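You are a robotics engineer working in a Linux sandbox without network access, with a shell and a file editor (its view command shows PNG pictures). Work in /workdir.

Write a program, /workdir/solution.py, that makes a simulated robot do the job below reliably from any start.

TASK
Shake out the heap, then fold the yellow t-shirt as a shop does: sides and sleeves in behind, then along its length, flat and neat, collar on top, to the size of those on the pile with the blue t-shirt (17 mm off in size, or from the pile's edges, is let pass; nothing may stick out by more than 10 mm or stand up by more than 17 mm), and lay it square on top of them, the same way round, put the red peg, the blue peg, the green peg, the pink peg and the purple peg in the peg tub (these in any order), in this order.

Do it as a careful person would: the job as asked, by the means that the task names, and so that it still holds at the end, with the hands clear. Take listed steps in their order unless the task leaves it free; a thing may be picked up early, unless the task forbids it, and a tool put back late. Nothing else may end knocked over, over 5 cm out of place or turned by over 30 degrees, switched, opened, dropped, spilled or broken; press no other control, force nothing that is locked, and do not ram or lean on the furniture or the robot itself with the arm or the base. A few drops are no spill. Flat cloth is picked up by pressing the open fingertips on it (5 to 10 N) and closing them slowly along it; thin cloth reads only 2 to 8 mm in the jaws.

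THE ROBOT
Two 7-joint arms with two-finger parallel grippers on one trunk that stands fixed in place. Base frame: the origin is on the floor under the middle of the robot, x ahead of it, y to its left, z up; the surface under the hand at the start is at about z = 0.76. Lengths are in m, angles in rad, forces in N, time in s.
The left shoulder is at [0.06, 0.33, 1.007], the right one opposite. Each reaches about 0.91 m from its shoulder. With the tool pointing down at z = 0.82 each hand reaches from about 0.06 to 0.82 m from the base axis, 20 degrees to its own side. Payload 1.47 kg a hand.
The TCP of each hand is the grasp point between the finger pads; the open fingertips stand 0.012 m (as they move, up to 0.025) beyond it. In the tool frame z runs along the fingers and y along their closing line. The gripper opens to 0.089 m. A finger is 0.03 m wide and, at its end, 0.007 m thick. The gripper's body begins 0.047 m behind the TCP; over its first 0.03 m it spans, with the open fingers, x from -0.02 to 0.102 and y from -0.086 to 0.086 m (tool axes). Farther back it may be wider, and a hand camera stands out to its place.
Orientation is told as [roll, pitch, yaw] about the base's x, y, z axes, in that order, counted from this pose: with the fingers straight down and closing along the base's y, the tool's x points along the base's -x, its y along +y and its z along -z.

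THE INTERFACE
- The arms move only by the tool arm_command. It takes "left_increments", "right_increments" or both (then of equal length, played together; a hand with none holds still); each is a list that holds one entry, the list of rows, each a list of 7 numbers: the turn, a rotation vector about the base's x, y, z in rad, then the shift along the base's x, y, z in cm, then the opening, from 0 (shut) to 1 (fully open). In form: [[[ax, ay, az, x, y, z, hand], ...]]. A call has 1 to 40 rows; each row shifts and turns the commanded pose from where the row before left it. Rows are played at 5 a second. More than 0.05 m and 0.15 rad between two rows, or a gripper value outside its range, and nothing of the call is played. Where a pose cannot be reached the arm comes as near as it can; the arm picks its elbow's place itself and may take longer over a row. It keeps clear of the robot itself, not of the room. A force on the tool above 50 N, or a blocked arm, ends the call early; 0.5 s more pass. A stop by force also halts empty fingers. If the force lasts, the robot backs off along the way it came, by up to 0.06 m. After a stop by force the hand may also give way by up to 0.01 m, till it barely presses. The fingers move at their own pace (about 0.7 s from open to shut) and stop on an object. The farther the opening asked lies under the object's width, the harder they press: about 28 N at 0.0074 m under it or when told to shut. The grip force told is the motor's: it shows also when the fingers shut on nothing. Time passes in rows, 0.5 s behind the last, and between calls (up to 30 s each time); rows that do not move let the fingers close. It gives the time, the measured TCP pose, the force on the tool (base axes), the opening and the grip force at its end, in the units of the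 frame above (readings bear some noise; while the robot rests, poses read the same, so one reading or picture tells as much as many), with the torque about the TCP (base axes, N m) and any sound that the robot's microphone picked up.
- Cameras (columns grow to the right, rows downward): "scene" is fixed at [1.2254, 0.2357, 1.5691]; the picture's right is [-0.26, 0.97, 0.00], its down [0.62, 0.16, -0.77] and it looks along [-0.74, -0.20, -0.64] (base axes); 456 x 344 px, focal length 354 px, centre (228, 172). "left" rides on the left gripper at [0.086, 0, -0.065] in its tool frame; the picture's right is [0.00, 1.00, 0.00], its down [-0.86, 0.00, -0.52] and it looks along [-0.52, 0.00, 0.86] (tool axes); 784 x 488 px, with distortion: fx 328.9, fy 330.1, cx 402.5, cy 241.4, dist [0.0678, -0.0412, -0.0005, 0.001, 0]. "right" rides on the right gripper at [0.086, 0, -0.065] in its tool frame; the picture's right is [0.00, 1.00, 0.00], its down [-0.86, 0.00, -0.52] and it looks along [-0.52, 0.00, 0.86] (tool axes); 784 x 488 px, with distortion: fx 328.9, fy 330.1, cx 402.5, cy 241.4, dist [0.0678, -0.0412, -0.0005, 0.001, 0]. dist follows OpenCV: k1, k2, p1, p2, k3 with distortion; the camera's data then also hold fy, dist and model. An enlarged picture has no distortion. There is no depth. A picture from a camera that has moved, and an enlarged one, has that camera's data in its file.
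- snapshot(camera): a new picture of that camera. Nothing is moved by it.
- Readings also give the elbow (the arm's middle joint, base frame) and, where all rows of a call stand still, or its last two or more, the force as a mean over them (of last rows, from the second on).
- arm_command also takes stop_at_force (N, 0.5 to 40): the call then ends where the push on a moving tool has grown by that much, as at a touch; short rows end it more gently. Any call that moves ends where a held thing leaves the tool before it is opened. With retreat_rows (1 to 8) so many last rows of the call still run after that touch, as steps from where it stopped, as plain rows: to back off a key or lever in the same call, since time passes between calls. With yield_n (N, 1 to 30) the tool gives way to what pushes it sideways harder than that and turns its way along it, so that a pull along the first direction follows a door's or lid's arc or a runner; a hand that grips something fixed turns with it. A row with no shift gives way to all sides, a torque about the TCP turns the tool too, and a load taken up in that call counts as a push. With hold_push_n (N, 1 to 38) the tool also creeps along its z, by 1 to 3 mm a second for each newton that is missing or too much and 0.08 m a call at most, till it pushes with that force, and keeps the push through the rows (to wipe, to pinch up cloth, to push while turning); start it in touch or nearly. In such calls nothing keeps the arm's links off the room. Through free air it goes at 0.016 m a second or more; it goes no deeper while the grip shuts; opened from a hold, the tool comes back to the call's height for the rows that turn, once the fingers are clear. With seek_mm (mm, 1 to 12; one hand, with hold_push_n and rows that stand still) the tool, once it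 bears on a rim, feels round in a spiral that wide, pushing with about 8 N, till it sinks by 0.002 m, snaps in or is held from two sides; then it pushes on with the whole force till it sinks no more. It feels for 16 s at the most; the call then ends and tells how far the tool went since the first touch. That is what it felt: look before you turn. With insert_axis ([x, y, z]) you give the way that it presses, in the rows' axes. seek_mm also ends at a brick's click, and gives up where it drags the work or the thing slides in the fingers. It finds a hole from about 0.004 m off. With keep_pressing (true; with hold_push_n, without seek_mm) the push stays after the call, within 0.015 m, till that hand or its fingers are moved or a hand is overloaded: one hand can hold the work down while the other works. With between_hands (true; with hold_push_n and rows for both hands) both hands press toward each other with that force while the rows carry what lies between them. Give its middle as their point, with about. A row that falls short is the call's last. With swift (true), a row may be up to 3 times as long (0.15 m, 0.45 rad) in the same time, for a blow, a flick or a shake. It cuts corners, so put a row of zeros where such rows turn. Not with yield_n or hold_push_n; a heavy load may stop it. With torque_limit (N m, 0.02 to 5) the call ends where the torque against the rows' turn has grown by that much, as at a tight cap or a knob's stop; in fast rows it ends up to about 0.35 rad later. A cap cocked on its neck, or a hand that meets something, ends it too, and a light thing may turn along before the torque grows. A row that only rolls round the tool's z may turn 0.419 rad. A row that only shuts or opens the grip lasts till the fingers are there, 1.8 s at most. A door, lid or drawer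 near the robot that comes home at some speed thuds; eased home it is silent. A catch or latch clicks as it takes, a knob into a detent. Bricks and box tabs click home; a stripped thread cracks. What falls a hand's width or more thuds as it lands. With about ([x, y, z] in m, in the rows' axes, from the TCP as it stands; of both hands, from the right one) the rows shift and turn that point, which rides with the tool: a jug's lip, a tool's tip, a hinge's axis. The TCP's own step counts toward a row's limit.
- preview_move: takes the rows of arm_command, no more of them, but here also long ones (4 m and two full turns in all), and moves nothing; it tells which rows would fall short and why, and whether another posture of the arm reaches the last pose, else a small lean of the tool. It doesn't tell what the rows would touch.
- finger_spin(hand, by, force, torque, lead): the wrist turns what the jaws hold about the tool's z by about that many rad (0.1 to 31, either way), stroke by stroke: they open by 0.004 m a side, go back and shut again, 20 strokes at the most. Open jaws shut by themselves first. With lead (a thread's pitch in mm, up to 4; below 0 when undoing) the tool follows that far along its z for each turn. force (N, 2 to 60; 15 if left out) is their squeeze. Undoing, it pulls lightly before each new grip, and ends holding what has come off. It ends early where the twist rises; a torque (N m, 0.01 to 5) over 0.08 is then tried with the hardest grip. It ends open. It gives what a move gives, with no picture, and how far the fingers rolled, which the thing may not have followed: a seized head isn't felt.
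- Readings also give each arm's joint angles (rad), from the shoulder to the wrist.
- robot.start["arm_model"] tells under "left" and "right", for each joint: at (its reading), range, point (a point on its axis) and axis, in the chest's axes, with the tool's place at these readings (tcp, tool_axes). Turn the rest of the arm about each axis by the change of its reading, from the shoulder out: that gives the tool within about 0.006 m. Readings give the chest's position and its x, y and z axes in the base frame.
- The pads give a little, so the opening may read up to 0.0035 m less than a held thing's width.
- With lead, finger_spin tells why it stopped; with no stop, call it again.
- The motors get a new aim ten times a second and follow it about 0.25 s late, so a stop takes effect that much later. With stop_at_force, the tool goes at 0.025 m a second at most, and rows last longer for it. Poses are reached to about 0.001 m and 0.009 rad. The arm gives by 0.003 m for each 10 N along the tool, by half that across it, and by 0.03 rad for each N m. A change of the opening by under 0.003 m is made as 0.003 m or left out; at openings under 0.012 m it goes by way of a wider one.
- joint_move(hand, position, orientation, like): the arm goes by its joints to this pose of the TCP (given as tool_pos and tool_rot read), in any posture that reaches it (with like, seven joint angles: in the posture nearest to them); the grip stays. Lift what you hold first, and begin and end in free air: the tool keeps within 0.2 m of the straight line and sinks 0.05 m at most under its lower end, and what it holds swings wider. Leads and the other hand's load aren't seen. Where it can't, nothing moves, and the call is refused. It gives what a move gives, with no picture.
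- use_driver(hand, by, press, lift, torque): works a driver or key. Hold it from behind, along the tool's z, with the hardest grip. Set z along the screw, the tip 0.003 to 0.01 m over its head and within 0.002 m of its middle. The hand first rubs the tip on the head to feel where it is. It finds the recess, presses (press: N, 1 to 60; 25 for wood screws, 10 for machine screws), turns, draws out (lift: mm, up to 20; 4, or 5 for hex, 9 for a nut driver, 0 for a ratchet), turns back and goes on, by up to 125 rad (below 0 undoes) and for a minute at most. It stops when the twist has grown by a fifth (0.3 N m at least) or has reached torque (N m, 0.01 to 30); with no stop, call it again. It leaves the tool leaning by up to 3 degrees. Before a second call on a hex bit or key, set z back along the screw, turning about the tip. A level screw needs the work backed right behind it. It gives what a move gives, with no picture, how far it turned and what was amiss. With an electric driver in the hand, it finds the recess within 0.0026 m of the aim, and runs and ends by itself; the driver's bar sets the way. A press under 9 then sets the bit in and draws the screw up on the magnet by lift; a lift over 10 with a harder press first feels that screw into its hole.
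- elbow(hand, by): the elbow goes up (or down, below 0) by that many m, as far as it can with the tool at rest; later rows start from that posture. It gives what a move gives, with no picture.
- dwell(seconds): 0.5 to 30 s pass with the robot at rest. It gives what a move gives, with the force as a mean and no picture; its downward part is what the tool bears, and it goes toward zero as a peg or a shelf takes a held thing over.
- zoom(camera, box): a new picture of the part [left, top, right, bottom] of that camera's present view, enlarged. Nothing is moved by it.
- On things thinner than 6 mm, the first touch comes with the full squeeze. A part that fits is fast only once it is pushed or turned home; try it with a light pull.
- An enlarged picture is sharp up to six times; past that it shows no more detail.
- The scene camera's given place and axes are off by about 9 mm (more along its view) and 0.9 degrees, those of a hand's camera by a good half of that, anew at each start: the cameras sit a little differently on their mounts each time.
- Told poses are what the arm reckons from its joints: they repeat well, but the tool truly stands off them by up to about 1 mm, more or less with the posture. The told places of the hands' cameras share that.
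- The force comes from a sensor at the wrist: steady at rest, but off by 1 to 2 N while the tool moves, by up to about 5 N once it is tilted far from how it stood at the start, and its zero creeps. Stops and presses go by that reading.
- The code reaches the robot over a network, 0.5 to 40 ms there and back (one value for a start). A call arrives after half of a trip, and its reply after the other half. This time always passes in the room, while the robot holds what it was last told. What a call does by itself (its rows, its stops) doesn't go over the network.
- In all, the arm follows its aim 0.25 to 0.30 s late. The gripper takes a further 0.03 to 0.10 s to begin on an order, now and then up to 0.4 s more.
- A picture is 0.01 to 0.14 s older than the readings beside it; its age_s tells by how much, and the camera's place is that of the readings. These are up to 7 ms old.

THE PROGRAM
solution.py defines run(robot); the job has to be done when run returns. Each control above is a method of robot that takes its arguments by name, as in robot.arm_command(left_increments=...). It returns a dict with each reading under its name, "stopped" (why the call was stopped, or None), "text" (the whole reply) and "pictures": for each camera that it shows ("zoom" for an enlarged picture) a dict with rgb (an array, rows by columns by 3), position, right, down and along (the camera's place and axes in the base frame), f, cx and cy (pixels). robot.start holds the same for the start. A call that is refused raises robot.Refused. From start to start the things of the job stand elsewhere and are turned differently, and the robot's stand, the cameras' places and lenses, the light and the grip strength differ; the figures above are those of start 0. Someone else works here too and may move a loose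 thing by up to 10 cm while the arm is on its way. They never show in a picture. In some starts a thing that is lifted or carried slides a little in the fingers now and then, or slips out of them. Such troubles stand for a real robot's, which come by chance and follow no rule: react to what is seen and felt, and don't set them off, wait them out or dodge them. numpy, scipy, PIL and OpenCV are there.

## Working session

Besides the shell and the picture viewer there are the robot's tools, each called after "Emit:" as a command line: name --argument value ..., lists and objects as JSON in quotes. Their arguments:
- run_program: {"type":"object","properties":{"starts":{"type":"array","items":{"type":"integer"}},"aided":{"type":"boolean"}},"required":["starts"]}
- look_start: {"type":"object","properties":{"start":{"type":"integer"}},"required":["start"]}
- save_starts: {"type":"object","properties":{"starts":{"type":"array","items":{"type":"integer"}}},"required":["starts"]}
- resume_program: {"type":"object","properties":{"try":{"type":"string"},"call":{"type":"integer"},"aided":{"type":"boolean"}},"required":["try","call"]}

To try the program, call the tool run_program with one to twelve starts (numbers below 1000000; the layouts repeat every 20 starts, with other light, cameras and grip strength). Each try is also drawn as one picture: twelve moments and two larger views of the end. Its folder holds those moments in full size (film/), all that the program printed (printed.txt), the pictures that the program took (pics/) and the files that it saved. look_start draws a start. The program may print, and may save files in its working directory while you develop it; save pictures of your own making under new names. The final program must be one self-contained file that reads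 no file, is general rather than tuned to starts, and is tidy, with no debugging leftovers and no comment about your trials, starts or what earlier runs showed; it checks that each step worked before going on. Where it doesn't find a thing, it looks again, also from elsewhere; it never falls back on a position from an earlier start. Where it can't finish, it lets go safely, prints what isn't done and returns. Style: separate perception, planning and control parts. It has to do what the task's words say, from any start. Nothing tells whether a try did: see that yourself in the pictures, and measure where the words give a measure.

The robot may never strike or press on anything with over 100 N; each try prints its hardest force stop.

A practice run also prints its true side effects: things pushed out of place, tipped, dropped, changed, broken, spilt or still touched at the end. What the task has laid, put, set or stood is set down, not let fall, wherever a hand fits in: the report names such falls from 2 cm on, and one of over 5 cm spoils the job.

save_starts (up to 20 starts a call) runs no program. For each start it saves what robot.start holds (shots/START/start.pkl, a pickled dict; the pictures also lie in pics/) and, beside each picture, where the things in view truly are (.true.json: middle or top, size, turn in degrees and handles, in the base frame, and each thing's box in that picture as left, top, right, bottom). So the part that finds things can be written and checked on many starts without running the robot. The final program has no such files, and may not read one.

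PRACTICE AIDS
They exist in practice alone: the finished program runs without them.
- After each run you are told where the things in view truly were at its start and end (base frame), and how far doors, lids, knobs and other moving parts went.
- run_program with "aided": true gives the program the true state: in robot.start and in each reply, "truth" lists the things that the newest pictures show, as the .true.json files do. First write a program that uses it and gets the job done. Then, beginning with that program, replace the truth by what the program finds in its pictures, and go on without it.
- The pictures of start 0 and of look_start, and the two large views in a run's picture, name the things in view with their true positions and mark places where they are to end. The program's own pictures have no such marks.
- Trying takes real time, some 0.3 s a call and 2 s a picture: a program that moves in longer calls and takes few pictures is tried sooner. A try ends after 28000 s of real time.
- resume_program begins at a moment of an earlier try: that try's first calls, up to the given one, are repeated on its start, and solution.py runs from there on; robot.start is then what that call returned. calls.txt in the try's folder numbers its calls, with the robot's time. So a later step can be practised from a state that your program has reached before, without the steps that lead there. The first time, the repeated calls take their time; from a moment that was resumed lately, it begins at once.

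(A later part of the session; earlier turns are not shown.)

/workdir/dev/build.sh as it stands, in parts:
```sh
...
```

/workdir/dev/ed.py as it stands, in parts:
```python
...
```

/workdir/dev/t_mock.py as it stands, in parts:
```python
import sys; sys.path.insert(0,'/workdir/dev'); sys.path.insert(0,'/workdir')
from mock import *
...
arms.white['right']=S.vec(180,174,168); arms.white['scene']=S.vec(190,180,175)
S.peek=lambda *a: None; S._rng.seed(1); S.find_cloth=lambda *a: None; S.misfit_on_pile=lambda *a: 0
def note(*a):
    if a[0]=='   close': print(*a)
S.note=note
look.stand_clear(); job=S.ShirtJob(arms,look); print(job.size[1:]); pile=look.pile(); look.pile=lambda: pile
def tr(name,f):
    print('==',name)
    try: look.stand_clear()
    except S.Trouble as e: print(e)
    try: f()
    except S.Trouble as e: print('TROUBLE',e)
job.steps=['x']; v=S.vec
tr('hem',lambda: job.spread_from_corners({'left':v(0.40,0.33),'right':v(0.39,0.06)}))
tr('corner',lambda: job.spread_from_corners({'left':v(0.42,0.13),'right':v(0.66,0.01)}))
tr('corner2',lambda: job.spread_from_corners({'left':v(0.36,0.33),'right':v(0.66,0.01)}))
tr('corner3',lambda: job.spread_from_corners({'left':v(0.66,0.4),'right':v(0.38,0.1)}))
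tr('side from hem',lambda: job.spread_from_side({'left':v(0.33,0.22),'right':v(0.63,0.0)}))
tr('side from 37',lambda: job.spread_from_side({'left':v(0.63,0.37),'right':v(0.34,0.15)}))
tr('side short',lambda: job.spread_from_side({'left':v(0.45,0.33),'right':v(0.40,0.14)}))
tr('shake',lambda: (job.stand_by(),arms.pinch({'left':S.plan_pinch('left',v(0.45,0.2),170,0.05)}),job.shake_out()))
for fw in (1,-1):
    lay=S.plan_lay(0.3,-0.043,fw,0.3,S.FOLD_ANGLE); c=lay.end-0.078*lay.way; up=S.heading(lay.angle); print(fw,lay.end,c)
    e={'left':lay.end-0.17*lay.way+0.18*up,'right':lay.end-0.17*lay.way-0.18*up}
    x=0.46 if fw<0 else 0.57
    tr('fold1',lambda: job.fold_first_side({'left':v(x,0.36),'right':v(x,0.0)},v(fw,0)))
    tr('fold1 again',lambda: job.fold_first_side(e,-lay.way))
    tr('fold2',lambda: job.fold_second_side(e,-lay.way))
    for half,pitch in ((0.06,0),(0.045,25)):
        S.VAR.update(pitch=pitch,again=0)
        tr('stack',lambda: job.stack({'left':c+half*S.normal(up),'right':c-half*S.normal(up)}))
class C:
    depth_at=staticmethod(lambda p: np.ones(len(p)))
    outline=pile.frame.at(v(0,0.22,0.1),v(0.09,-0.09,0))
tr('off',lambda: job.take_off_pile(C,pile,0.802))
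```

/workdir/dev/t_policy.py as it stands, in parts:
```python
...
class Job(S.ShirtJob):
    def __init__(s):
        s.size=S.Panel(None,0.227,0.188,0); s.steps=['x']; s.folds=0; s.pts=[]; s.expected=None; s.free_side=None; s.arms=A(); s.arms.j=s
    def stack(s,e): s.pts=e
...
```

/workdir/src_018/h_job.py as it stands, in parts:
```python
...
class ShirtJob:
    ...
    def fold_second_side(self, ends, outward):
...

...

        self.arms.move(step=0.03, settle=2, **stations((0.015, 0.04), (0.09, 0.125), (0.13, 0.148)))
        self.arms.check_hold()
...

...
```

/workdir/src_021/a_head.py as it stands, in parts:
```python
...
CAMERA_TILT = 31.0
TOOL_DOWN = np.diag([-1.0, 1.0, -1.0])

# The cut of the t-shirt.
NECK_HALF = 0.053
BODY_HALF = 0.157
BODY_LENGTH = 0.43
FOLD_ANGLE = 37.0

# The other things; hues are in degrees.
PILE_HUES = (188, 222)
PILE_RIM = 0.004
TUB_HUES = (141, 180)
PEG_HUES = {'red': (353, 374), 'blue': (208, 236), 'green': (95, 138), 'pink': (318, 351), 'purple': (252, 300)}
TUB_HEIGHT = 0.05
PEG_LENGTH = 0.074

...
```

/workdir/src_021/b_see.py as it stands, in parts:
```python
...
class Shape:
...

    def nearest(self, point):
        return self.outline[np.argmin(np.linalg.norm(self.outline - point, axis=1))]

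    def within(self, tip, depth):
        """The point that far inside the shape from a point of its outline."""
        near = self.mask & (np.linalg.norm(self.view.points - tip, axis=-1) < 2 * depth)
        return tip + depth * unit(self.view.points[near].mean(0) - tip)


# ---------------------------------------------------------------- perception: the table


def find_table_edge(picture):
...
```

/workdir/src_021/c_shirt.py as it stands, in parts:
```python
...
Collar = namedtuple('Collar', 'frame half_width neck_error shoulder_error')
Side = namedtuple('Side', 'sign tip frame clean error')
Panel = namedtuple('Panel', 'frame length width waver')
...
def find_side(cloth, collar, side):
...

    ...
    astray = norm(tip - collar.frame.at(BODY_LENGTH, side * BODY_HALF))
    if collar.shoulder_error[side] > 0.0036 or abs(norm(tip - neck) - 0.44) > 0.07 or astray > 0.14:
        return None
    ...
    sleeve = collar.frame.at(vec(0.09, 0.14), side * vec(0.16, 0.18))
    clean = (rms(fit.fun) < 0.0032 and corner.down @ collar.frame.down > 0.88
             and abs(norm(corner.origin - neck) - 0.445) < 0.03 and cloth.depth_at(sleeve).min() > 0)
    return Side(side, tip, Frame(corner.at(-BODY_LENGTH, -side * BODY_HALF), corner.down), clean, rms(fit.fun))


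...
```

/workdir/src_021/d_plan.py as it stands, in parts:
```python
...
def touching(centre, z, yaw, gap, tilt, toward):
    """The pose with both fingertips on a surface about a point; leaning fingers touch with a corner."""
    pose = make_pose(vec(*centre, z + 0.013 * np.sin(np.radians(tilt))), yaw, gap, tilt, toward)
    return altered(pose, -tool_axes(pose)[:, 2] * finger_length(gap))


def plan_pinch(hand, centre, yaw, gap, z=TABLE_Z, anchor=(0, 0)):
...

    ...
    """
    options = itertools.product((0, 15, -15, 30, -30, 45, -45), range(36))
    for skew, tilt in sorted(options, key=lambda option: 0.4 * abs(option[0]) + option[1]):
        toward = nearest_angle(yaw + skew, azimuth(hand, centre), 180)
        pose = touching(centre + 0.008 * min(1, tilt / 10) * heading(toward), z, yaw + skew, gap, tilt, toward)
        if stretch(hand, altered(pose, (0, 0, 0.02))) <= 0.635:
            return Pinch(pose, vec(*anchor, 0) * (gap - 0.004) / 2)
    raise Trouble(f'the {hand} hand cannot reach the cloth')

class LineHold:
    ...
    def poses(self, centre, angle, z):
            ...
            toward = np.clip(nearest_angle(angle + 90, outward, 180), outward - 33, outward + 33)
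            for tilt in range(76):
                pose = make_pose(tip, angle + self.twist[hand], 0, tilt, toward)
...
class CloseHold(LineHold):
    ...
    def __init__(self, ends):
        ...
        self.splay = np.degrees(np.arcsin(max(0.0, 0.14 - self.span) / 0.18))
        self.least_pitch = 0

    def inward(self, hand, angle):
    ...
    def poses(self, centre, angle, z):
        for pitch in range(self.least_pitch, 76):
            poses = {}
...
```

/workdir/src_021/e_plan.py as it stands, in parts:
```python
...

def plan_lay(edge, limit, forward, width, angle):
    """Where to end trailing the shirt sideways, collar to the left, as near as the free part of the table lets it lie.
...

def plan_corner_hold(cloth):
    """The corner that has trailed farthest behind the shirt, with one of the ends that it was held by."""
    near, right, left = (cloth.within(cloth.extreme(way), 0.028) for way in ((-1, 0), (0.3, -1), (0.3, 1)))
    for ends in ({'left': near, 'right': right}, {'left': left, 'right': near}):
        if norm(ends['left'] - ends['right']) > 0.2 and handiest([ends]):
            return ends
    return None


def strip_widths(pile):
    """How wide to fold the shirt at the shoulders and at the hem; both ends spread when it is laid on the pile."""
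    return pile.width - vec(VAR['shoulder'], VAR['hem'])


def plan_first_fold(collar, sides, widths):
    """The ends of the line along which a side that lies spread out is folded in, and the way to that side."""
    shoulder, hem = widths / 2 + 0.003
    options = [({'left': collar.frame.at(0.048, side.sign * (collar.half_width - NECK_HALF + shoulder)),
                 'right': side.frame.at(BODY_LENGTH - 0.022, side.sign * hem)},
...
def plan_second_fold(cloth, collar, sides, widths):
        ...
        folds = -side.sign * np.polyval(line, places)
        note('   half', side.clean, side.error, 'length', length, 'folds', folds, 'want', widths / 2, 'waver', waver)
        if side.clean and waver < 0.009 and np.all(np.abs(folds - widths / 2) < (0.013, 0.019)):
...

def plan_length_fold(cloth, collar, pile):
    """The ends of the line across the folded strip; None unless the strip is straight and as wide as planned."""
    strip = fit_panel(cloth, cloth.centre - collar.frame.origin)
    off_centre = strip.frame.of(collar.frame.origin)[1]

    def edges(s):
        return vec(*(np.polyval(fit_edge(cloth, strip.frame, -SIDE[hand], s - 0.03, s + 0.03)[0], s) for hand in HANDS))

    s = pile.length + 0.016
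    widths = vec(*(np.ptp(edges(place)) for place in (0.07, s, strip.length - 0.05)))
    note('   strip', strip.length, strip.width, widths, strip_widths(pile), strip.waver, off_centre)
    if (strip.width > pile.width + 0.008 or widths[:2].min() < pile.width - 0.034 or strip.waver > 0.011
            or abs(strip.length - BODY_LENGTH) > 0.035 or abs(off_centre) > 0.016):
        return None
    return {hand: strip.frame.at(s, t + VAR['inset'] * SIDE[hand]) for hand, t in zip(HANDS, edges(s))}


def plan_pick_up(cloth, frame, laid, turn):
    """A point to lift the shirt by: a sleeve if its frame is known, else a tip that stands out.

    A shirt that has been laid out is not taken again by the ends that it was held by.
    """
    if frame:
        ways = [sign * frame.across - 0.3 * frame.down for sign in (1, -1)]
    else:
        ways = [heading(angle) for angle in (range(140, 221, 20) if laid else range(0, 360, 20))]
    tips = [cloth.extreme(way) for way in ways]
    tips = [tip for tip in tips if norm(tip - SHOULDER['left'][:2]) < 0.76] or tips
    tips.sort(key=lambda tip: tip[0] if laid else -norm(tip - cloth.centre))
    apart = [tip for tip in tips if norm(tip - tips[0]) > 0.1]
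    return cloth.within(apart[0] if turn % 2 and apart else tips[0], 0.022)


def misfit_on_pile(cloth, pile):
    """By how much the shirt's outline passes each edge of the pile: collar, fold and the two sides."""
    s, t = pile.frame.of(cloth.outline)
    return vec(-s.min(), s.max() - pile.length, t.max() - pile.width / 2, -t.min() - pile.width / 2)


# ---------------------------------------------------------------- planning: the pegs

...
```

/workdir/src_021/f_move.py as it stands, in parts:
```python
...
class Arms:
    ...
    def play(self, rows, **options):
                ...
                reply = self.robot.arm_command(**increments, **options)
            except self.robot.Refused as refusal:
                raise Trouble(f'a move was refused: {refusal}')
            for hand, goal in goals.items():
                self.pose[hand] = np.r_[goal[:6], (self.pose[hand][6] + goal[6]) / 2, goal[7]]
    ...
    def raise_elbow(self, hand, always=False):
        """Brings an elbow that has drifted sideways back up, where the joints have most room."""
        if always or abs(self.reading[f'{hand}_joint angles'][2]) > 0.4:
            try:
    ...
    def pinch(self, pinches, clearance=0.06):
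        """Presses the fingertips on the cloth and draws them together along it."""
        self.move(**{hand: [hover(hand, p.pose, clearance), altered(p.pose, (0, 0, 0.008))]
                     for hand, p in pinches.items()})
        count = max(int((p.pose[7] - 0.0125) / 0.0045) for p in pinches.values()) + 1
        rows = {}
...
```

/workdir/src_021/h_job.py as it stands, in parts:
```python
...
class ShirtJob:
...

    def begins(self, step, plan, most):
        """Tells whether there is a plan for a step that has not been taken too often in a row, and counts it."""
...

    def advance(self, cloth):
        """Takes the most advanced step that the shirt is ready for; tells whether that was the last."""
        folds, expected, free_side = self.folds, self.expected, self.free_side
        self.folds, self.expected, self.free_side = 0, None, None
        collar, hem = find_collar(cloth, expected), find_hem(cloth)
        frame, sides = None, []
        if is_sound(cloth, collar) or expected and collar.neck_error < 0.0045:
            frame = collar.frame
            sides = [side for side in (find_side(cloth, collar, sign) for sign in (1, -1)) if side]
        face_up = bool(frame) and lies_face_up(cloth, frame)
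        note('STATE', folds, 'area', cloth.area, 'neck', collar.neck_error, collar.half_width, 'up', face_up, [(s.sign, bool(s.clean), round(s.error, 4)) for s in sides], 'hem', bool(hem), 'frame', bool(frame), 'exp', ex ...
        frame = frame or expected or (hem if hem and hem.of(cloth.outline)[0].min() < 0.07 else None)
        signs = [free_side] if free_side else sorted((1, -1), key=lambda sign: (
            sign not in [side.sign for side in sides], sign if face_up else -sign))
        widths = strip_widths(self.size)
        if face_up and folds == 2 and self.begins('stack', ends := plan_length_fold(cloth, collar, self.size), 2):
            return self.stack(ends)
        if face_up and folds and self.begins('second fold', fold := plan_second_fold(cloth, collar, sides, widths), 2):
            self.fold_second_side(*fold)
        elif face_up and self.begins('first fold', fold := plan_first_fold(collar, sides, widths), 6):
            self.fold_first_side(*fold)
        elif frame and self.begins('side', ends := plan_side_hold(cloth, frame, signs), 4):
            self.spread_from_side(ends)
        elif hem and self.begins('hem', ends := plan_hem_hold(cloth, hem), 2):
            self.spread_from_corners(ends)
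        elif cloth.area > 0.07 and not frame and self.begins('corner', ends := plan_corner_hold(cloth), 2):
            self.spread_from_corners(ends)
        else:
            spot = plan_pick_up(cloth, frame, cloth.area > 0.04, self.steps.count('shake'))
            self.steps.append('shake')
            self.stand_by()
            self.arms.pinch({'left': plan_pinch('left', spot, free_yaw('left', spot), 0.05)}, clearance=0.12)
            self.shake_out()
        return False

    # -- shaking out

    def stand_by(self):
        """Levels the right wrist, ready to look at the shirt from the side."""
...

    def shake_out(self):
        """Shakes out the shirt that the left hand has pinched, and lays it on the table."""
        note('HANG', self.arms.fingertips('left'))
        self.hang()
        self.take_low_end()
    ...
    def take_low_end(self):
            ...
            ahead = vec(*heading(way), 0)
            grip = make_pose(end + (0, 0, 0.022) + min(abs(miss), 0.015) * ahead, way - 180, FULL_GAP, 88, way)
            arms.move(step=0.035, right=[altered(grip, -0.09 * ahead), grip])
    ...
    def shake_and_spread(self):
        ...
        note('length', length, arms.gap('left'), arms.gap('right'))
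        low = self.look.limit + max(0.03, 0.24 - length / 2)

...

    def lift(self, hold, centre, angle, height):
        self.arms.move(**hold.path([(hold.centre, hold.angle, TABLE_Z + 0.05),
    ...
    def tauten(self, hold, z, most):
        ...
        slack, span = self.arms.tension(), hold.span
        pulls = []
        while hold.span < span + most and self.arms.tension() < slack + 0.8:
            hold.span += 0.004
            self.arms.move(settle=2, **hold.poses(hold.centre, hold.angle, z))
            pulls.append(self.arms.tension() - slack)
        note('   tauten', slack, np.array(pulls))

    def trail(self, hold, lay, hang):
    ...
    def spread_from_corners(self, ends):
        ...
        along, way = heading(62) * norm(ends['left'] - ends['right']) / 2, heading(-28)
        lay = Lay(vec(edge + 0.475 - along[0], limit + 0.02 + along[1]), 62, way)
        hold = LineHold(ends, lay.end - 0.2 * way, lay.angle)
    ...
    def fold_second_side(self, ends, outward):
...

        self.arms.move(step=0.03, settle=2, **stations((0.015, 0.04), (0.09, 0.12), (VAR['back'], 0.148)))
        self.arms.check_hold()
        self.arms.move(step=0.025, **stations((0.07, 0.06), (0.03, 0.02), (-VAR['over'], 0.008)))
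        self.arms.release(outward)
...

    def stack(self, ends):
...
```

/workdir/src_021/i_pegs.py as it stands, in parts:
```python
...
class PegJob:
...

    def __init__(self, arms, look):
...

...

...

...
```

```bash
cd /workdir; cat > /tmp/e1.py <<'E'
import sys; sys.path.insert(0,'/workdir/dev')
from ed import *
sub('a_head.py','''TOOL_DOWN = np.diag([-1.0, 1.0, -1.0])

# The cut of the t-shirt.
NECK_HALF = 0.053
BODY_HALF = 0.157
BODY_LENGTH = 0.43
FOLD_ANGLE = 37.0
''','''TOOL_DOWN = np.diag([-1.0, 1.0, -1.0])

# The cut of the t-shirt, the bearing at which it is laid for folding, and the time given to it.
NECK_HALF = 0.053
BODY_HALF = 0.157
BODY_LENGTH = 0.43
CLOTH_THICKNESS = 0.003
FOLD_ANGLE = 37.0
SHIRT_TIME = 1900.0

# What the task lets pass.
OFF_LIMIT = 0.017
STICK_OUT_LIMIT = 0.010
STAND_UP_LIMIT = 0.017
''')
sub('a_head.py','PILE_RIM = 0.004\n','PILE_RIM = 0.0045\nPILE_CROWN = 0.011\n')

# perception
sub('b_see.py','''        return tip + depth * unit(self.view.points[near].mean(0) - tip)
''','''        return tip + depth * unit(self.view.points[near].mean(0) - tip)

    def stands_out(self, tip):
        """Whether a point of the outline is a sharp corner."""
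        return self.mask[np.linalg.norm(self.view.points - tip, axis=-1) < 0.09].mean() < 0.3
''')
sub('b_see.py','''    def nearest(self, point):
        return self.outline[np.argmin(np.linalg.norm(self.outline - point, axis=1))]

''','')
sub('c_shirt.py',"Side = namedtuple('Side', 'sign tip frame clean error')","Side = namedtuple('Side', 'sign frame clean')")
sub('c_shirt.py','collar.shoulder_error[side] > 0.0036','collar.shoulder_error[side] > 0.005')
sub('c_shirt.py','rms(fit.fun) < 0.0032 and','rms(fit.fun) < 0.0035 and')
sub('c_shirt.py','''    return Side(side, tip, Frame(corner.at(-BODY_LENGTH, -side * BODY_HALF), corner.down), clean, rms(fit.fun))''',
'''    note('   side', side, bool(clean), rms(fit.fun), collar.shoulder_error[side], norm(corner.origin - neck))
    return Side(side, Frame(corner.at(-BODY_LENGTH, -side * BODY_HALF), corner.down), clean)''')
open('/workdir/src/c_things.py','a').write('''

# ---------------------------------------------------------------- perception: the t-shirt on the pile


def find_relief(pictures, cloth):
    """The heights of the cloth well inside its outline: the levels at which some pictures of it agree best."""
    inner = cloth.view.points[cloth.depth > 0.012]
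    low, high = inner.min(0) - 0.015, inner.max(0) + 0.015
    levels = cloth.view.z + np.arange(-0.016, 0.05, 0.002)

    def blurred(image, sigma):
        return cv2.GaussianBlur(image, (0, 0), sigma)

    def grain(picture, z):
        shade = np.log(TopView(picture, low, high, z).colours[..., :2].sum(-1) + 0.05)
        fine = blurred(shade, 0.8) - blurred(shade, 4)
        return fine / (np.sqrt(blurred(fine ** 2, 4)) + 0.002)

    discord = [blurred(np.var([grain(picture, z) for picture in pictures], 0), 7) for z in levels]
    rows, columns = ((inner - low) / cloth.view.step).round().astype(int).T
    return levels[np.argmin(discord, 0)][rows, columns]


def misfit_on_pile(pictures, edge, pile, top):
    """The worst fault of the folded shirt on the pile, as a share of what is let pass.

    The last picture is from straight above it. The collar lies low on the pile, the other edges are thick.
    """
    low, high = (find_cloth(pictures[-1], edge, top + rise) for rise in (0.002, 0.018))
    collar = find_collar(low, pile.frame)
    s, t = pile.frame.of(high.outline)
    ends = vec(-pile.frame.of(low.outline)[0].min(), s.max() - pile.length) - CLOTH_THICKNESS / 2
    widest = vec(t.max(), -t.min()) - (pile.width + CLOTH_THICKNESS) / 2
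    near_pile = np.linalg.norm(low.view.points - pile.frame.at(pile.length / 2, 0), axis=-1) < 0.2
    bare = pieces(opened(near_pile & has_hue(low.view.colours, PILE_HUES), 5), 2500)
    note('   lying', ends, widest, len(bare), collar.neck_error, lies_face_up(low, collar.frame))
    if (bare or np.abs([ends, widest]).max() > 2 * OFF_LIMIT or collar.neck_error > 0.0045
            or not lies_face_up(low, collar.frame)):
        return np.inf
    lines, bumps = zip(*(fit_edge(high, pile.frame, sign, 0.06, pile.length - 0.03) for sign in (1, -1)))
    sides = np.abs([np.polyval(line, 0.54 * pile.length) for line in lines]) - (pile.width + CLOTH_THICKNESS) / 2
    off = np.abs([*ends, *widest, *sides, ends.sum(), widest.sum(), sides.sum()]).max()
    stick_out = max(*(widest - sides), *bumps)
    stand_up = np.ptp(np.percentile(find_relief(pictures, high), (50, 98)))
    note('   faults', 'L', ends.sum(), 'Wmax', widest.sum(), 'W', sides.sum(), 'sides', sides, 'out', widest - sides, vec(*bumps), 'up', stand_up)
    return max(off / OFF_LIMIT, stick_out / STICK_OUT_LIMIT, stand_up / STAND_UP_LIMIT)
''')

# planning
sub('d_plan.py',"        self.least_pitch = 0\n","")
sub('d_plan.py',"range(self.least_pitch, 76)","range(76)")
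sub('e_plan.py','''def plan_lay(edge''','''def kept_clear(point, toward, limit):
    """A point drawn toward another, as far as the fingers need to stay on the free part of the table."""
    lack = limit + 0.015 - point[1]
    return point + (toward - point) * np.clip(lack / max(toward[1] - point[1], 0.001), 0, 0.4)


def plan_lay(edge''')
cut('e_plan.py','def plan_corner_hold','def plan_first_fold','''def plan_corner_hold(cloth):
    """The corner that has trailed farthest behind the shirt, with one of the ends that it was held by."""
    tips = [cloth.extreme(way) for way in ((-1, 0), (0.3, -1), (0.3, 1))]
    near, right, left = (cloth.within(tip, 0.028) for tip in tips)
    holds = []
    if cloth.area > 0.07:
        holds = [{'left': near, 'right': right}, {'left': left, 'right': near}]
    elif cloth.area > 0.04 and cloth.stands_out(tips[0]):
        holds = [{'left': left, 'right': near}]
    return next((ends for ends in holds if norm(ends['left'] - ends['right']) > 0.2 and handiest([ends])), None)


def strip_widths(pile):
    """How wide to fold the shirt at the shoulders and at the hem; both ends spread when it is laid on the pile."""
    return pile.width - vec(0.026, 0.019)


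''')
sub('e_plan.py','shoulder, hem = widths / 2 + 0.003','shoulder, hem = widths / 2 + 0.001')
sub('e_plan.py',"note('   half', side.clean, side.error, 'length'","note('   half', side.clean, 'length'")
cut('e_plan.py','def plan_length_fold','# ---------------------------------------------------------------- planning: the pegs','''def plan_length_fold(cloth, collar, pile):
    """The ends of the line across the folded strip; None unless the strip is straight and as wide as planned."""
    strip = fit_panel(cloth, cloth.centre - collar.frame.origin)
    off_centre = strip.frame.of(collar.frame.origin)[1]
    fold = pile.length + 0.007

    def edges(s):
        return vec(*(np.polyval(fit_edge(cloth, strip.frame, -SIDE[hand], s - 0.03, s + 0.03)[0], s) for hand in HANDS))

    s, t = strip.frame.of(cloth.outline)
    shoulder, middle, upper, whole = vec(np.ptp(edges(0.07)), np.ptp(edges(fold)), np.ptp(t[s < fold]), np.ptp(t))
    note('   strip', strip.length, vec(shoulder, middle, upper, whole), pile.width, strip.waver, off_centre)
    if (shoulder < pile.width - 0.048 or middle < pile.width - 0.039 or upper > pile.width - 0.016
            or whole > pile.width - 0.006 or strip.waver > 0.011 or abs(strip.length - BODY_LENGTH) > 0.035
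            or abs(off_centre) > 0.016):
        return None
    inset = np.clip((middle - 0.096) / 2, 0.027, 0.038)
    return {hand: strip.frame.at(fold, t + inset * SIDE[hand]) for hand, t in zip(HANDS, edges(fold))}


def plan_sleeve_pick(cloth, frame):
    """The sleeve that lies nearer to the robot."""
    tips = [cloth.extreme(sign * frame.across - 0.3 * frame.down) for sign in (1, -1)]
    return cloth.within(min(tips, key=lambda tip: tip[0]), 0.022)


def plan_end_pick(cloth, collar):
    """The end by which the left hand laid the shirt out, where no corner stands out behind it."""
    def at_neck(tip):
        return collar.neck_error < 0.002 and norm(tip - collar.frame.origin) < 0.075

    near, left = cloth.extreme((-1, 0)), cloth.extreme((0.3, 1))
    if cloth.area < 0.04 or at_neck(left) or cloth.stands_out(near) and not at_neck(near):
        return None
    return cloth.within(left, 0.022)


def plan_tip_pick(cloth, turn):
    """The near tip of a shirt that has been laid out; of a heap, one of the two tips that stand out most."""
    if cloth.area > 0.04:
        return cloth.within(cloth.extreme((-1, 0)), 0.022)
    tips = [cloth.extreme(heading(angle)) for angle in range(0, 360, 20)]
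    tips = [tip for tip in tips if norm(tip - SHOULDER['left'][:2]) < 0.76] or tips
    tips.sort(key=lambda tip: -norm(tip - cloth.centre))
    apart = [tip for tip in tips if norm(tip - tips[0]) > 0.1]
    return cloth.within(apart[0] if turn % 2 and apart else tips[0], 0.022)


def plan_lift_off(cloth, pile):
    """The point of the pile's top nearest to its left shoulder that lies well under the cloth; None if it is bare."""
    spots = pile.frame.at(*np.mgrid[0.045:pile.length - 0.03:0.003, -0.06:0.06:0.003].reshape(2, -1))
    return min(spots[cloth.depth_at(spots) > 0.018], key=lambda spot: norm(spot - spots[0]), default=None)


''')

# control
sub('f_move.py',"[2]) > 0.4:","[2]) > 0.3:")
sub('f_move.py','''        except self.robot.Refused as refusal:
            note('joint_move refused', refusal)
''','''        except self.robot.Refused as refusal:
            print(f'The {hand} arm keeps its posture: {refusal}')
''')
sub('f_move.py','''        self.move(**{hand: [hover(hand, p.pose, clearance), altered(p.pose, (0, 0, 0.008))]
                     for hand, p in pinches.items()})
''','''        descents = {hand: [hover(hand, p.pose, clearance), altered(p.pose, (0, 0, 0.008))]
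                    for hand, p in pinches.items()}
        self.move(**descents)
        for hand, descent in descents.items():
            if abs(self.reading[f'{hand}_joint angles'][0]) > 2.5:
                self.move(**{hand: hover(hand, descent[0], 0.12)})
                self.take_posture(hand, self.pose[hand].copy(), 2.3, 1.0)
                self.move(**{hand: descent})
''')

# job
cut('h_job.py','    def __init__(self, arms, look):','    def begins','''    def __init__(self, arms, look):
        self.arms, self.look = arms, look
        self.pile, self.top = look.pile(), look.pile_level + PILE_CROWN
        self.folds = 0
        self.expected = None
        self.free_side = None
        self.on_pile = False
        self.steps = []

    def run(self):
        """Tells whether the shirt has come to lie folded on the pile; a poor result is done again while time lasts."""
        while len(self.steps) < 90 and self.steps[-6:] != ['trouble'] * 6:
            spent = self.arms.reading['time'] / SHIRT_TIME
            try:
                if self.on_pile:
                    self.on_pile = False
                    pictures = self.look.pile_from_above(self.pile)
                    misfit = misfit_on_pile(pictures, self.look.edge, self.pile, self.top)
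                    note('MISFIT', misfit)
                    if misfit < min(1.0, 0.88 + 0.2 * spent) or spent > 0.8:
                        return misfit < 1
                    self.take_off_pile(find_cloth(pictures[-1], self.look.edge, self.top + 0.015))
                elif spent < 1:
                    self.advance(self.look.cloth(TABLE_Z + 0.004 + 0.003 * self.folds, None if self.steps else 0.4))
                else:
                    break
            except Trouble as trouble:
                print(f'Looking again, since {trouble}')
                note('TROUBLE', trouble)
                self.steps.append('trouble')
                self.let_go()
        return False

''')
cut('h_job.py','    def advance(self, cloth):','    # -- shaking out','''    def advance(self, cloth):
        """Takes the most advanced step that the shirt is ready for."""
        folds, expected, free_side = self.folds, self.expected, self.free_side
        self.folds, self.expected, self.free_side = 0, None, None
        collar, hem = find_collar(cloth, expected), find_hem(cloth)
        frame, sides = None, []
        if is_sound(cloth, collar) or expected and collar.neck_error < 0.0045:
            frame = collar.frame
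            sides = [side for side in (find_side(cloth, collar, sign) for sign in (1, -1)) if side]
        face_up = bool(frame) and lies_face_up(cloth, frame)
        note('STATE', folds, 'area', cloth.area, 'neck', collar.neck_error, collar.half_width, 'up', face_up, [(s.sign, bool(s.clean)) for s in sides], 'hem', bool(hem), 'frame', bool(frame), 'exp', expected and (expected.origin.round(3).tolist(), round(bearing(expected.down)), free_side, round(norm(expected.origin - collar.frame.origin), 3)))
        frame = frame or expected or (hem if hem and hem.of(cloth.outline)[0].min() < 0.07 else None)
        signs = [free_side] if free_side else sorted((1, -1), key=lambda sign: (
            sign not in [side.sign for side in sides], sign if face_up else -sign))
        widths = strip_widths(self.pile)
        if self.begins('check', plan_lift_off(cloth, self.pile), 1):
            self.on_pile = True
        elif face_up and folds == 2 and self.begins('stack', ends := plan_length_fold(cloth, collar, self.pile), 2):
            self.stack(ends)
        elif face_up and folds and self.begins('second', fold := plan_second_fold(cloth, collar, sides, widths), 2):
            self.fold_second_side(*fold)
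        elif face_up and self.begins('first', fold := plan_first_fold(collar, sides, widths), 6):
            self.fold_first_side(*fold)
        elif frame and self.begins('side', ends := plan_side_hold(cloth, frame, signs), 4):
            self.spread_from_side(ends)
        elif hem and self.begins('hem', ends := plan_hem_hold(cloth, hem), 2):
            self.spread_from_corners(ends)
        elif not frame and self.begins('corner', ends := plan_corner_hold(cloth), 2):
            self.spread_from_corners(ends)
        elif frame and self.begins('sleeve', spot := plan_sleeve_pick(cloth, frame), 3):
            self.pick_and_shake(cloth, spot)
        elif self.steps and self.begins('end', spot := plan_end_pick(cloth, collar), 1):
            self.pick_and_shake(cloth, spot)
        else:
            self.steps.append('tip')
            self.pick_and_shake(cloth, plan_tip_pick(cloth, self.steps.count('tip') - 1))

''')
sub('h_job.py','''    def shake_out(self):
        """Shakes out the shirt that the left hand has pinched, and lays it on the table."""
        note('HANG', self.arms.fingertips('left'))
''','''    def pick_and_shake(self, cloth, spot):
        spot = kept_clear(spot, cloth.centre, self.look.limit)
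        self.stand_by()
        self.arms.pinch({'left': plan_pinch('left', spot, free_yaw('left', spot), 0.05)}, clearance=0.12)
        self.shake_out()

    def shake_out(self):
        """Shakes out the shirt that the left hand has pinched, and lays it on the table."""
        note('HANG', self.arms.fingertips('left'), self.steps[-1])
''')
sub('h_job.py','end + (0, 0, 0.022)','end + (0, 0, 0.012)')
sub('h_job.py','max(0.03, 0.24 - length / 2)','max(0.045, 0.24 - length / 2)')
cut('h_job.py','    def let_go(self):','    def lift(self','''    def let_go(self):
        """Sets down whatever cloth is in the hands and opens them."""
        arms = self.arms
        for _ in range(3):
            try:
                self.set_down([hand for hand in HANDS if arms.holds(hand) and arms.pose[hand][2] > TABLE_Z + 0.07])
                break
            except Trouble as trouble:
                print(f'While setting the t-shirt down, {trouble}')
                note('TROUBLE in let_go', trouble)
        arms.play({hand: [altered(arms.pose[hand], gap=max(0.05, arms.pose[hand][7]))] for hand in HANDS})

    def set_down(self, holders):
        """Lowers the cloth in some hands on to the free part of the table, with an empty hand out of its way."""
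        arms, edge, middle = self.arms, self.look.edge, self.look.limit + 0.22
        if not holders:
            return
        waypoints = {}
        for hand in HANDS:
            if hand in holders:
                y = middle + (0.13 * SIDE[hand] if len(holders) == 2 else 0)
                yaw = free_yaw(hand, vec(edge + 0.25, y))
                height = max(arms.pose[hand][2], TABLE_Z + 0.3)
                waypoints[hand] = [hover(hand, arms.pose[hand], height - arms.pose[hand][2]),
                                   reaching(hand, vec(edge + 0.14, y, height - 0.05), yaw, 0),
                                   reaching(hand, vec(edge + 0.33, y, TABLE_Z + 0.06), yaw, 0)]
            else:
                arms.move(**{hand: altered(arms.pose[hand], gap=0.05)})
                arms.move(**{hand: self.look.way_up(hand, vec(edge + 0.12, 0.2 + 0.42 * SIDE[hand]), 0.5)})
        arms.move(**waypoints)

    # -- holding a line of the shirt

    def take(self, hold, gap=0.04, anchor=(0, 0)):
        hold.set_ends({hand: kept_clear(end, hold.centre, self.look.limit) for hand, end in hold.ends.items()})
        self.arms.pinch(hold.pinches(gap, anchor))
        hold.set_ends({hand: self.arms.fingertips(hand)[:2] for hand in HANDS})
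        note('TAKE', self.steps[-1], hold.ends['left'], hold.ends['right'], 'span', hold.span, 'gaps', self.arms.gap('left'), self.arms.gap('right'))

''')
sub('h_job.py',"        pulls = []\n","")
sub('h_job.py',"            pulls.append(self.arms.tension() - slack)\n        note('   tauten', slack, np.array(pulls))\n","        note('   tauten', slack, self.arms.tension() - slack, hold.span - span)\n")
sub('h_job.py','limit + 0.02 + along[1]','limit + 0.035 + along[1]')
sub('h_job.py',"(VAR['back'], 0.148)","(0.13, 0.148)")
sub('h_job.py',"(-VAR['over'], 0.008)","(-0.006, 0.008)")
cut('h_job.py','    def stack(self, ends):',None,'''    # -- on the pile

    def stack(self, ends):
        """Lifts the strip by its middle and lays it on the pile, the hem's half under the collar's."""
        arms = self.arms
        self.pile = pile = self.look.pile()
        ahead = -pile.frame.down
        end, angle = pile.frame.at(pile.length - 0.014, 0), bearing(ahead) + 90
        note('PILE', pile.frame.at(pile.length / 2, 0), bearing(ahead), pile.length, pile.width, self.top)

        def stations(*steps):
            return [(end + ahead * back, angle, self.top + height) for back, height in steps]

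        hold = CloseHold(ends)
        self.take(hold, gap=0.05)
        self.tauten(hold, TABLE_Z + 0.05, 0.018)
        arms.move(step=0.03, settle=3, **hold.path([(hold.centre, 0.75 * hold.angle + 0.25 * angle, TABLE_Z + 0.3),
                                                    *stations((0.24, 0.265))]))
        arms.check_hold()
        arms.move(step=0.025, **hold.path(stations((0.24, 0.235), (0.215, 0.185), (0.06, 0.06), (0.02, 0.026),
                                                   (0.0, 0.016))))
        arms.release(-ahead)
        self.on_pile = True
        self.look.stand_clear()
        peek(self)
        self.pat()

    def pat(self):
        """Presses down both sides of the shirt on the pile, where the sleeves lie under it."""
        yaw = nearest_angle(bearing(self.pile.frame.across), -90, 180)
        for t in (-0.065, 0.065):
            above = make_pose(vec(*self.pile.frame.at(0.115, t), self.top + 0.075), yaw, 0.05)
            self.arms.move(right=[altered(above, (0, 0, 0.02)), above])
            self.arms.touch_down('right', 0.055)
            note('PAT', t, self.arms.fingertips('right'))
            self.arms.move(right=above)

    def take_off_pile(self, cloth):
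        """Lifts a shirt that does not lie as it should off the pile by its shoulder, and shakes it out anew."""
        arms = self.arms
        spot = plan_lift_off(cloth, self.pile)
        if spot is None:
            raise Trouble('the t-shirt is not on the pile')
        self.steps.append('lift off')
        yaw = nearest_angle(90, free_yaw('left', spot), 180)
        above = plan_pinch('left', spot, yaw, 0.04, self.top + 0.045).pose
        arms.move(right=self.look.way_up('right', vec(self.look.edge + 0.1, -0.55), 0.5))
        arms.move(left=[hover('left', above, 0.04), above])
        arms.touch_down('left', self.top + 0.045 - TABLE_Z)
        arms.pinch({'left': Pinch(arms.pose['left'].copy(), np.zeros(3))}, clearance=0.008)
        place = vec(self.look.edge + 0.2, 0.2)
        arms.move(left=[hover('left', arms.pose['left'], 0.15),
                        reaching('left', vec(*place, TABLE_Z + 0.3), free_yaw('left', place), 0)])
        self.stand_by()
        self.shake_out()
''')
open('/workdir/src/g_look.py','a').write('''
    def pile_from_above(self, pile):
        """Pictures of what lies on the pile from three places, the last from over its middle."""
        middle = pile.frame.at(pile.length / 2, 0)
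        return [self.view_from('right', middle + offset, 0.36) for offset in ((-0.06, -0.05), (-0.06, 0.05), (-0.02, 0))]
''')
sub('i_pegs.py','''                note('TROUBLE', trouble)
''','''                print(f'Looking again, since {trouble}')
                note('TROUBLE', trouble)
''')
sub('i_pegs.py',"            note('TROUBLE in let_go', trouble)\n","            print(f'While setting the peg down, {trouble}')\n")
E
python3 /tmp/e1.py
cat > src/z_run.py <<'E'


def run(robot):
    arms = Arms(robot)
    look = Lookout(arms)
    shirt_done, loose = False, list(PEG_HUES)
    try:
        look.survey()
        note('SURVEY', look.edge, look.limit, look.pile_level, arms.mount['left'], arms.mount['right'])
        shirt_done = ShirtJob(arms, look).run()
        look.stand_clear()
        loose = PegJob(arms, look).run()
        look.stand_clear()
    except Trouble as trouble:
        print(f'Stopped, since {trouble}')
    if not shirt_done:
        print('Not done: the t-shirt does not lie neatly folded on the pile')
    for name in loose:
        print(f'Not done: the {name} peg is not in the tub')
E
cat > dev/main.py <<'E'

SHIRT_TIME = 850.0
def peek(job):
    job.look.pile_from_above(job.pile); note('UNPATTED')

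_run = run
def run(robot):
    _run(Spy(robot))
E
bash dev/build.sh
```

```text
1734 solution.py
```

```bash
cd /workdir; python3 - <<'E'
import sys; sys.path.insert(0,'/workdir/dev')
from ed import *
sub('/workdir/dev/t_policy.py',"s.size=S.Panel(None,0.227,0.188,0);","s.pile=S.Panel(S.Frame((0.56,-0.22),(-1,0)),0.228,0.189,0); s.look=type('L',(),{'limit':-0.03});")
s=open('/workdir/dev/t_mock.py').read()
s=s[:s.index("S.peek=")]+'''S.peek=lambda *a: None
def note(*a):
    if a[0]=='   close': print(*a)
S.note=note
look.stand_clear(); job=S.ShirtJob(arms,look); pile=look.pile(); print(job.pile[1:], pile.frame.origin)
E=float(os.environ.get('E',0.3)); look.edge=E; pile=S.Panel(S.Frame(pile.frame.origin+(E-0.3-float(os.environ.get('DX',0)),float(os.environ.get('DY',0))),pile.frame.down),*pile[1:]); look.pile=lambda: pile; job.pile=pile
def tr(name,f):
    print('==',name)
    try: look.stand_clear()
    except S.Trouble as e: print(e)
    try: f()
    except S.Trouble as e: print('TROUBLE',e)
job.steps=['x']; v=lambda x,y: S.vec(x+E-0.3,y)
tr('hem',lambda: job.spread_from_corners({'left':v(0.40,0.33),'right':v(0.39,0.06)}))
tr('corner',lambda: job.spread_from_corners({'left':v(0.42,0.13),'right':v(0.66,0.01)}))
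tr('corner2',lambda: job.spread_from_corners({'left':v(0.36,0.33),'right':v(0.66,0.01)}))
tr('corner3',lambda: job.spread_from_corners({'left':v(0.66,0.4),'right':v(0.38,0.1)}))
tr('corner4',lambda: job.spread_from_corners({'left':v(0.66,0.36),'right':v(0.42,0.25)}))
tr('side from hem',lambda: job.spread_from_side({'left':v(0.33,0.22),'right':v(0.63,-0.04)}))
tr('side from 37',lambda: job.spread_from_side({'left':v(0.63,0.37),'right':v(0.34,0.15)}))
tr('side short',lambda: job.spread_from_side({'left':v(0.45,0.33),'right':v(0.40,0.14)}))
class C:
    depth_at=staticmethod(lambda p: np.ones(len(p)))
    centre=v(0.5,0.2)
tr('shake',lambda: job.pick_and_shake(C,v(0.45,0.2)))
tr('shake',lambda: job.pick_and_shake(C,v(0.33,-0.03)))
tr('shake',lambda: job.pick_and_shake(C,v(0.67,0.45)))
for fw in (1,-1):
    lay=S.plan_lay(E,-0.043,fw,0.3,S.FOLD_ANGLE); c=lay.end-0.078*lay.way; up=S.heading(lay.angle); print(fw,lay.end,c)
    e={'left':lay.end-0.17*lay.way+0.18*up,'right':lay.end-0.17*lay.way-0.18*up}
    x=0.46 if fw<0 else 0.57
    tr('fold1',lambda: job.fold_first_side({'left':v(x,0.36),'right':v(x,0.0)},S.vec(fw,0)))
    tr('fold1 again',lambda: job.fold_first_side(e,-lay.way))
    tr('fold2',lambda: job.fold_second_side(e,-lay.way))
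    tr('stack',lambda: job.stack({'left':c+0.048*S.normal(up),'right':c-0.048*S.normal(up)}))
    tr('views',lambda: look.pile_from_above(pile))
tr('off',lambda: (look.pile_from_above(pile),job.take_off_pile(C)))
'''
open('/workdir/dev/t_mock.py','w').write(s)
E
(N=0.01 python3 dev/t_mock.py > /tmp/m1.txt 2>&1 &  N=0.01 E=0.2 DX=0.005 python3 dev/t_mock.py > /tmp/m2.txt 2>&1; wait); cat /tmp/m1.txt; echo; cat /tmp/m2.txt
```

```text
(np.float64(0.23110556234719043), np.float64(0.1924801679400321), 0.0014846769816959787) [ 0.57067848 -0.22656241]
== hem
== corner
== corner2
== corner3
== corner4
== side from hem
== side from 37
== side short
== shake
== shake
== shake
1 [0.60011958 0.08037208] [0.55317801 0.14266565]
== fold1
== fold1 again
== fold2
== stack
   close 14.149004508934649 [0.362, 0.604]
== views
-1 [0.46772028 0.25607189] [0.51466185 0.19377832]
== fold1
== fold1 again
== fold2
== stack
   close 14.149004508934649 [0.315, 0.604]
== views
== off

(np.float64(0.23110556234719043), np.float64(0.1924801679400321), 0.0014846769816959787) [ 0.57067848 -0.22656241]
== hem
== corner
== corner2
#27 IK {'left': '22 0.010 [0.26 0.33 0.79] [-0.2 -0.7  0.3  3.2  0.3  0.6  2.1]'}
#28 IK {'left': '11 0.011 [0.26 0.33 0.79] [-0.1 -0.7  0.2  3.2  0.3  0.6  2.2]'}
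== corner3
== corner4
== side from hem
#51 IK {'left': '23 0.009 [0.23 0.22 0.79] [ 0.6 -0.6 -0.1  3.2 -0.1  0.6 -0.1]'}
#52 IK {'left': '11 0.008 [0.23 0.22 0.79] [ 0.6 -0.7 -0.1  3.2 -0.1  0.6 -0.1]'}
== side from 37
== side short
== shake
== shake
== shake
1 [0.50011958 0.08037208] [0.45317801 0.14266565]
== fold1
#135 NEAR 0.004 upper palm 3
#136 NEAR -0.004 upper palm 0
== fold1 again
== fold2
== stack
   close 14.149004508934649 [0.265, 0.524]
== views
-1 [0.36772028 0.25607189] [0.41466185 0.19377832]
== fold1
== fold1 again
#189 NEAR 0.006 upper palm 3
#190 NEAR -0.002 upper palm 0
== fold2
== stack
   close 14.149004508934649 [0.216, 0.53]
== views
== off
```

```bash
cd /workdir; cat > /tmp/acc.py <<'E'
import sys,time; sys.path.insert(0,'/workdir')
from dev.stacks import *
S.note=lambda *a: print(*[np.round(np.array(x)*1e3,1) if isinstance(x,(float,np.ndarray,np.floating)) else x for x in a],end=' ')
for tag in sys.argv[1:]:
  for s in stacks(tag):
    f=S.Frame(s['centre']+S.heading(s['angle'])*s['length']/2,-S.heading(s['angle'])); pile=S.Panel(f,s['length'],s['width'],0)
    y=s['truth'].get('yellow t-shirt',{}); t=time.time()
    print(s['r'][-3:],s['n'],end=' '); print('=>',round(S.misfit_on_pile(s['ps'],0.3,pile,s['top']),2),y.get('top_z'),round(time.time()-t,1))
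E
python3 /tmp/acc.py 021; python3 dev/t_policy.py 021
```

```text
148 114    lying [8.3 7.8] [-1.2  6.1] 0 1.3 True    faults L 16.1 Wmax 4.9 W -6.4 sides [-6.  -0.4] out [4.8 6.6] [2.6 6.2] up 8.0 => 0.95 0.836 1.9
149 131    lying [6.6 5.4] [8.2 8.4] 0 0.9 True    faults L 11.9 Wmax 16.5 W 4.8 sides [3.3 1.5] out [4.9 6.8] [6.3 2.7] up 10.0 => 0.97 0.837 1.6
149 239    lying [7.7 6.3] [ 8.2 13.7] 0 2.3 True    faults L 14.0 Wmax 21.9 W 7.6 sides [1.4 6.2] out [6.8 7.5] [5.2 3.6] up 10.0 => 1.29 0.839 1.4
150 97    lying [13.5  6.7] [-1.5 -6.6] 0 1.1 True    faults L 20.2 Wmax -8.1 W -20.0 sides [ -6.4 -13.6] out [4.9 7. ] [1.3 2.6] up 6.0 => 1.19 0.834 1.4
150 249    lying [14.4  4.4] [14.5  9.7] 0 0.9 True    faults L 18.9 Wmax 24.3 W -1.8 sides [ 0.3 -2.1] out [14.2 11.8] [1.4 2.1] up 8.0 => 1.43 0.836 1.5
152 149    lying [12.2  9.9] [10.1 -4.6] 0 1.5 True    faults L 22.1 Wmax 5.6 W -12.7 sides [  2.3 -15. ] out [ 7.8 10.5] [4.5 2.9] up 12.0 => 1.3 0.841 1.6
153 99    lying [11.3  1.2] [-4.9  5.3] 0 1.3 True    faults L 12.5 Wmax 0.4 W -10.0 sides [-8.5 -1.5] out [3.6 6.8] [2.7 1.9] up 6.0 => 0.74 0.836 1.3
155 214    lying [8.3 7.5] [ 2.6 11.4] 0 1.1 True    faults L 15.8 Wmax 14.1 W -5.1 sides [-4.7 -0.3] out [ 7.4 11.8] [1.6 2.6] up 8.0 => 1.18 0.834 1.4
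156 242    lying [ 4.8 10.8] [ 0.4 10.2] 0 1.3 True    faults L 15.6 Wmax 10.6 W -2.7 sides [-5.4  2.8] out [5.8 7.5] [1.6 6.4] up 8.0 => 0.92 0.837 1.4
157 102    lying [13.6 11. ] [13.2  4.3] 0 1.4 True    faults L 24.7 Wmax 17.5 W 2.3 sides [ 3.9 -1.6] out [9.3 5.9] [4.5 6.9] up 10.0 => 1.45 0.839 1.5
158 141    lying [13.9  4.1] [-1.8 13.6] 0 1.9 True    faults L 18.0 Wmax 11.7 W -5.1 sides [-8.6  3.5] out [ 6.8 10. ] [1.1 2.3] up 10.0 => 1.06 0.834 1.4
158 251    lying [14.7  3.8] [4.5 2. ] 0 1.5 True    faults L 18.5 Wmax 6.5 W -6.1 sides [-3.6 -2.5] out [8.1 4.5] [1.4 3. ] up 8.0 => 1.09 0.836 1.6
[(('corner', 'corner'), 2), (('corner', 'side'), 2), (('first', 'first'), 12), (('first', 'second'), 13), (('first', 'side'), 1), (('hem', 'side'), 7), (('second', 'side'), 6), (('second', 'stack'), 12), (('shake', 'corner'), 17), (('shake', 'end'), 5), (('shake', 'hem'), 5), (('shake', 'side'), 12), (('shake', 'sleeve'), 5), (('shake', 'tip'), 5), (('side', 'first'), 30), (('side', 'side'), 9), (('side', 'sleeve'), 2), (('side', 'tip'), 1), (('stack', 'corner'), 3), (('stack', 'end'), 1), (('stack', 'hem'), 2), (('stack', 'tip'), 1)]
```

```bash
cd /workdir; python3 - <<'E'
import sys; sys.path.insert(0,'/workdir/dev')
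from ed import *
sub('d_plan.py',"z + 0.013 * np.sin(np.radians(tilt))","z + 0.013 * np.sin(np.radians(abs(tilt)))")
sub('d_plan.py','''    options = itertools.product((0, 15, -15, 30, -30, 45, -45), range(36))
    for skew, tilt in sorted(options, key=lambda option: 0.4 * abs(option[0]) + option[1]):
        toward = nearest_angle(yaw + skew, azimuth(hand, centre), 180)
        pose = touching(centre + 0.008 * min(1, tilt / 10) * heading(toward), z, yaw + skew, gap, tilt, toward)
        if stretch(hand, altered(pose, (0, 0, 0.02))) <= 0.635:
''','''    options = itertools.product((0, 15, -15, 30, -30, 45, -45), range(-20, 36))
    for skew, tilt in sorted(options, key=lambda option: 0.4 * abs(option[0]) + abs(option[1])):
        toward = nearest_angle(yaw + skew, azimuth(hand, centre), 180)
        middle = centre + 0.008 * np.clip(tilt / 10, -1, 1) * heading(toward)
        pose = touching(middle, z, yaw + skew, gap, tilt, toward)
        if 0.155 <= stretch(hand, altered(pose, (0, 0, 0.02))) <= 0.635:
''')
E
cat > dev/main14.py <<'E'

def peek(job): pass
def run(robot):
    robot = Spy(robot)
    arms = Arms(robot); look = Lookout(arms); look.edge = 0.2; look.limit = -0.03; look.pile_level = 0.791
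    arms.move(**{hand: altered(arms.pose[hand], (0, 0, 0.1), FULL_GAP) for hand in HANDS})
    pile = Panel(Frame((0.452, -0.227), (-1, 0)), 0.229, 0.189, 0)
    look.pile = lambda: pile
    job = ShirtJob(arms, look); job.steps = ['x']
    def pinch(pinches, clearance=0.06):
        arms.move(**{hand: [hover(hand, p.pose, clearance + 0.04), altered(p.pose, (0, 0, 0.06), 0.0)] for hand, p in pinches.items()})
    arms.pinch = pinch; arms.check_hold = lambda *a: None; arms.shake = lambda: None
    job.tauten = lambda hold, z, most: setattr(hold, 'span', hold.span + 0.016)
    def tr(name, f):
        note('==', name)
        try:
            look.stand_clear(); f()
        except Trouble as e:
            note('TROUBLE', e)
    g = globals()
    def side(fw):
        g['hangs_facing'] = lambda *a: fw < 0
        job.spread_from_side({'left': vec(0.42, 0.36), 'right': vec(0.42, 0.02)})
    lay = plan_lay(0.2, -0.035, 1, 0.3, FOLD_ANGLE); c = lay.end - 0.078 * lay.way; up = heading(lay.angle)
    tr('fold far', lambda: job.fold_first_side({'left': vec(0.36, 0.36), 'right': vec(0.36, 0.0)}, vec(1, 0)))
    tr('stack', lambda: job.stack({'left': c + 0.048 * normal(up), 'right': c - 0.048 * normal(up)}))
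    tr('views', lambda: look.pile_from_above(pile))
    tr('side fw', lambda: side(1))
    tr('corner', lambda: job.spread_from_corners({'left': vec(0.26, 0.33), 'right': vec(0.56, 0.01)}))
E
bash dev/build.sh dev/main14.py
```

```text
1756 solution.py
```

Emit:
run_program --starts '[14]' --aided true

```text
start 14: the program ran to its end; ended at 113 s after 40 calls; force stops 0; side effects: none; picture: runs/022_start14/film.png
truly, at the start (base frame, m): yellow t-shirt middle [0.407, 0.421, 0.792], its own corners (two of the hem, then the upper outer ends) [[0.486, 0.425, 0.761], [0.414, 0.417, 0.761], [0.357, 0.519, 0.761], [0.462, 0.344, 0.761]], the middle of its top edge [0.322, 0.444, 0.765], 20% lying open; red peg middle [0.528, -0.219, 0.774], turned 93.0 degrees; peg tub top [0.587, -0.382, 0.764], turned -87.0 degrees; blue peg middle [0.553, -0.111, 0.774], turned 86.0 degrees; green peg middle [0.578, -0.219, 0.774], turned 92.0 degrees; pink peg middle [0.603, -0.111, 0.774], turned 88.0 degrees; purple peg middle [0.628, -0.219, 0.774], turned 94.0 degrees; folded blue t-shirt middle [0.338, -0.227, 0.791], turned -88.0 degrees; folded white t-shirt middle [0.349, -0.222, 0.77], turned -90.0 degrees; little wooden board middle [0.578, -0.165, 0.764], turned 0.0 degrees; lid middle [0.55, -0.505, 0.997], turned 90.0 degrees
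truly, at the end (base frame, m): yellow t-shirt middle [0.462, 0.373, 0.783], its own corners (two of the hem, then the upper outer ends) [[0.402, 0.378, 0.762], [0.368, 0.389, 0.763], [0.344, 0.303, 0.761], [0.429, 0.41, 0.761]], the middle of its top edge [0.411, 0.301, 0.769], 23% lying open; red peg middle [0.528, -0.219, 0.774], turned 93.0 degrees; peg tub top [0.587, -0.382, 0.764], turned -87.0 degrees; blue peg middle [0.553, -0.111, 0.774], turned 86.0 degrees; green peg middle [0.578, -0.219, 0.774], turned 92.0 degrees; pink peg middle [0.603, -0.111, 0.774], turned 88.0 degrees; purple peg middle [0.628, -0.219, 0.774], turned 94.0 degrees; little wooden board middle [0.578, -0.165, 0.764], turned 0.0 degrees; toothpick tube middle [0.887, 0.361, 0.771], turned 136.0 degrees; bag of snacks middle [0.853, 0.246, 0.792]; lid middle [0.901, 0.376, 0.771], turned 136.0 degrees; folded white t-shirt middle [0.349, -0.222, 0.77], turned -90.0 degrees; folded blue t-shirt middle [0.338, -0.227, 0.791], turned -88.0 degrees; spoon middle [0.965, 0.481, 0.768], turned 87.0 degrees; bag of rolls middle [0.897, 0.07, 0.79]; peg tub middle [0.587, -0.382, 0.785], turned -87.0 degrees
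```

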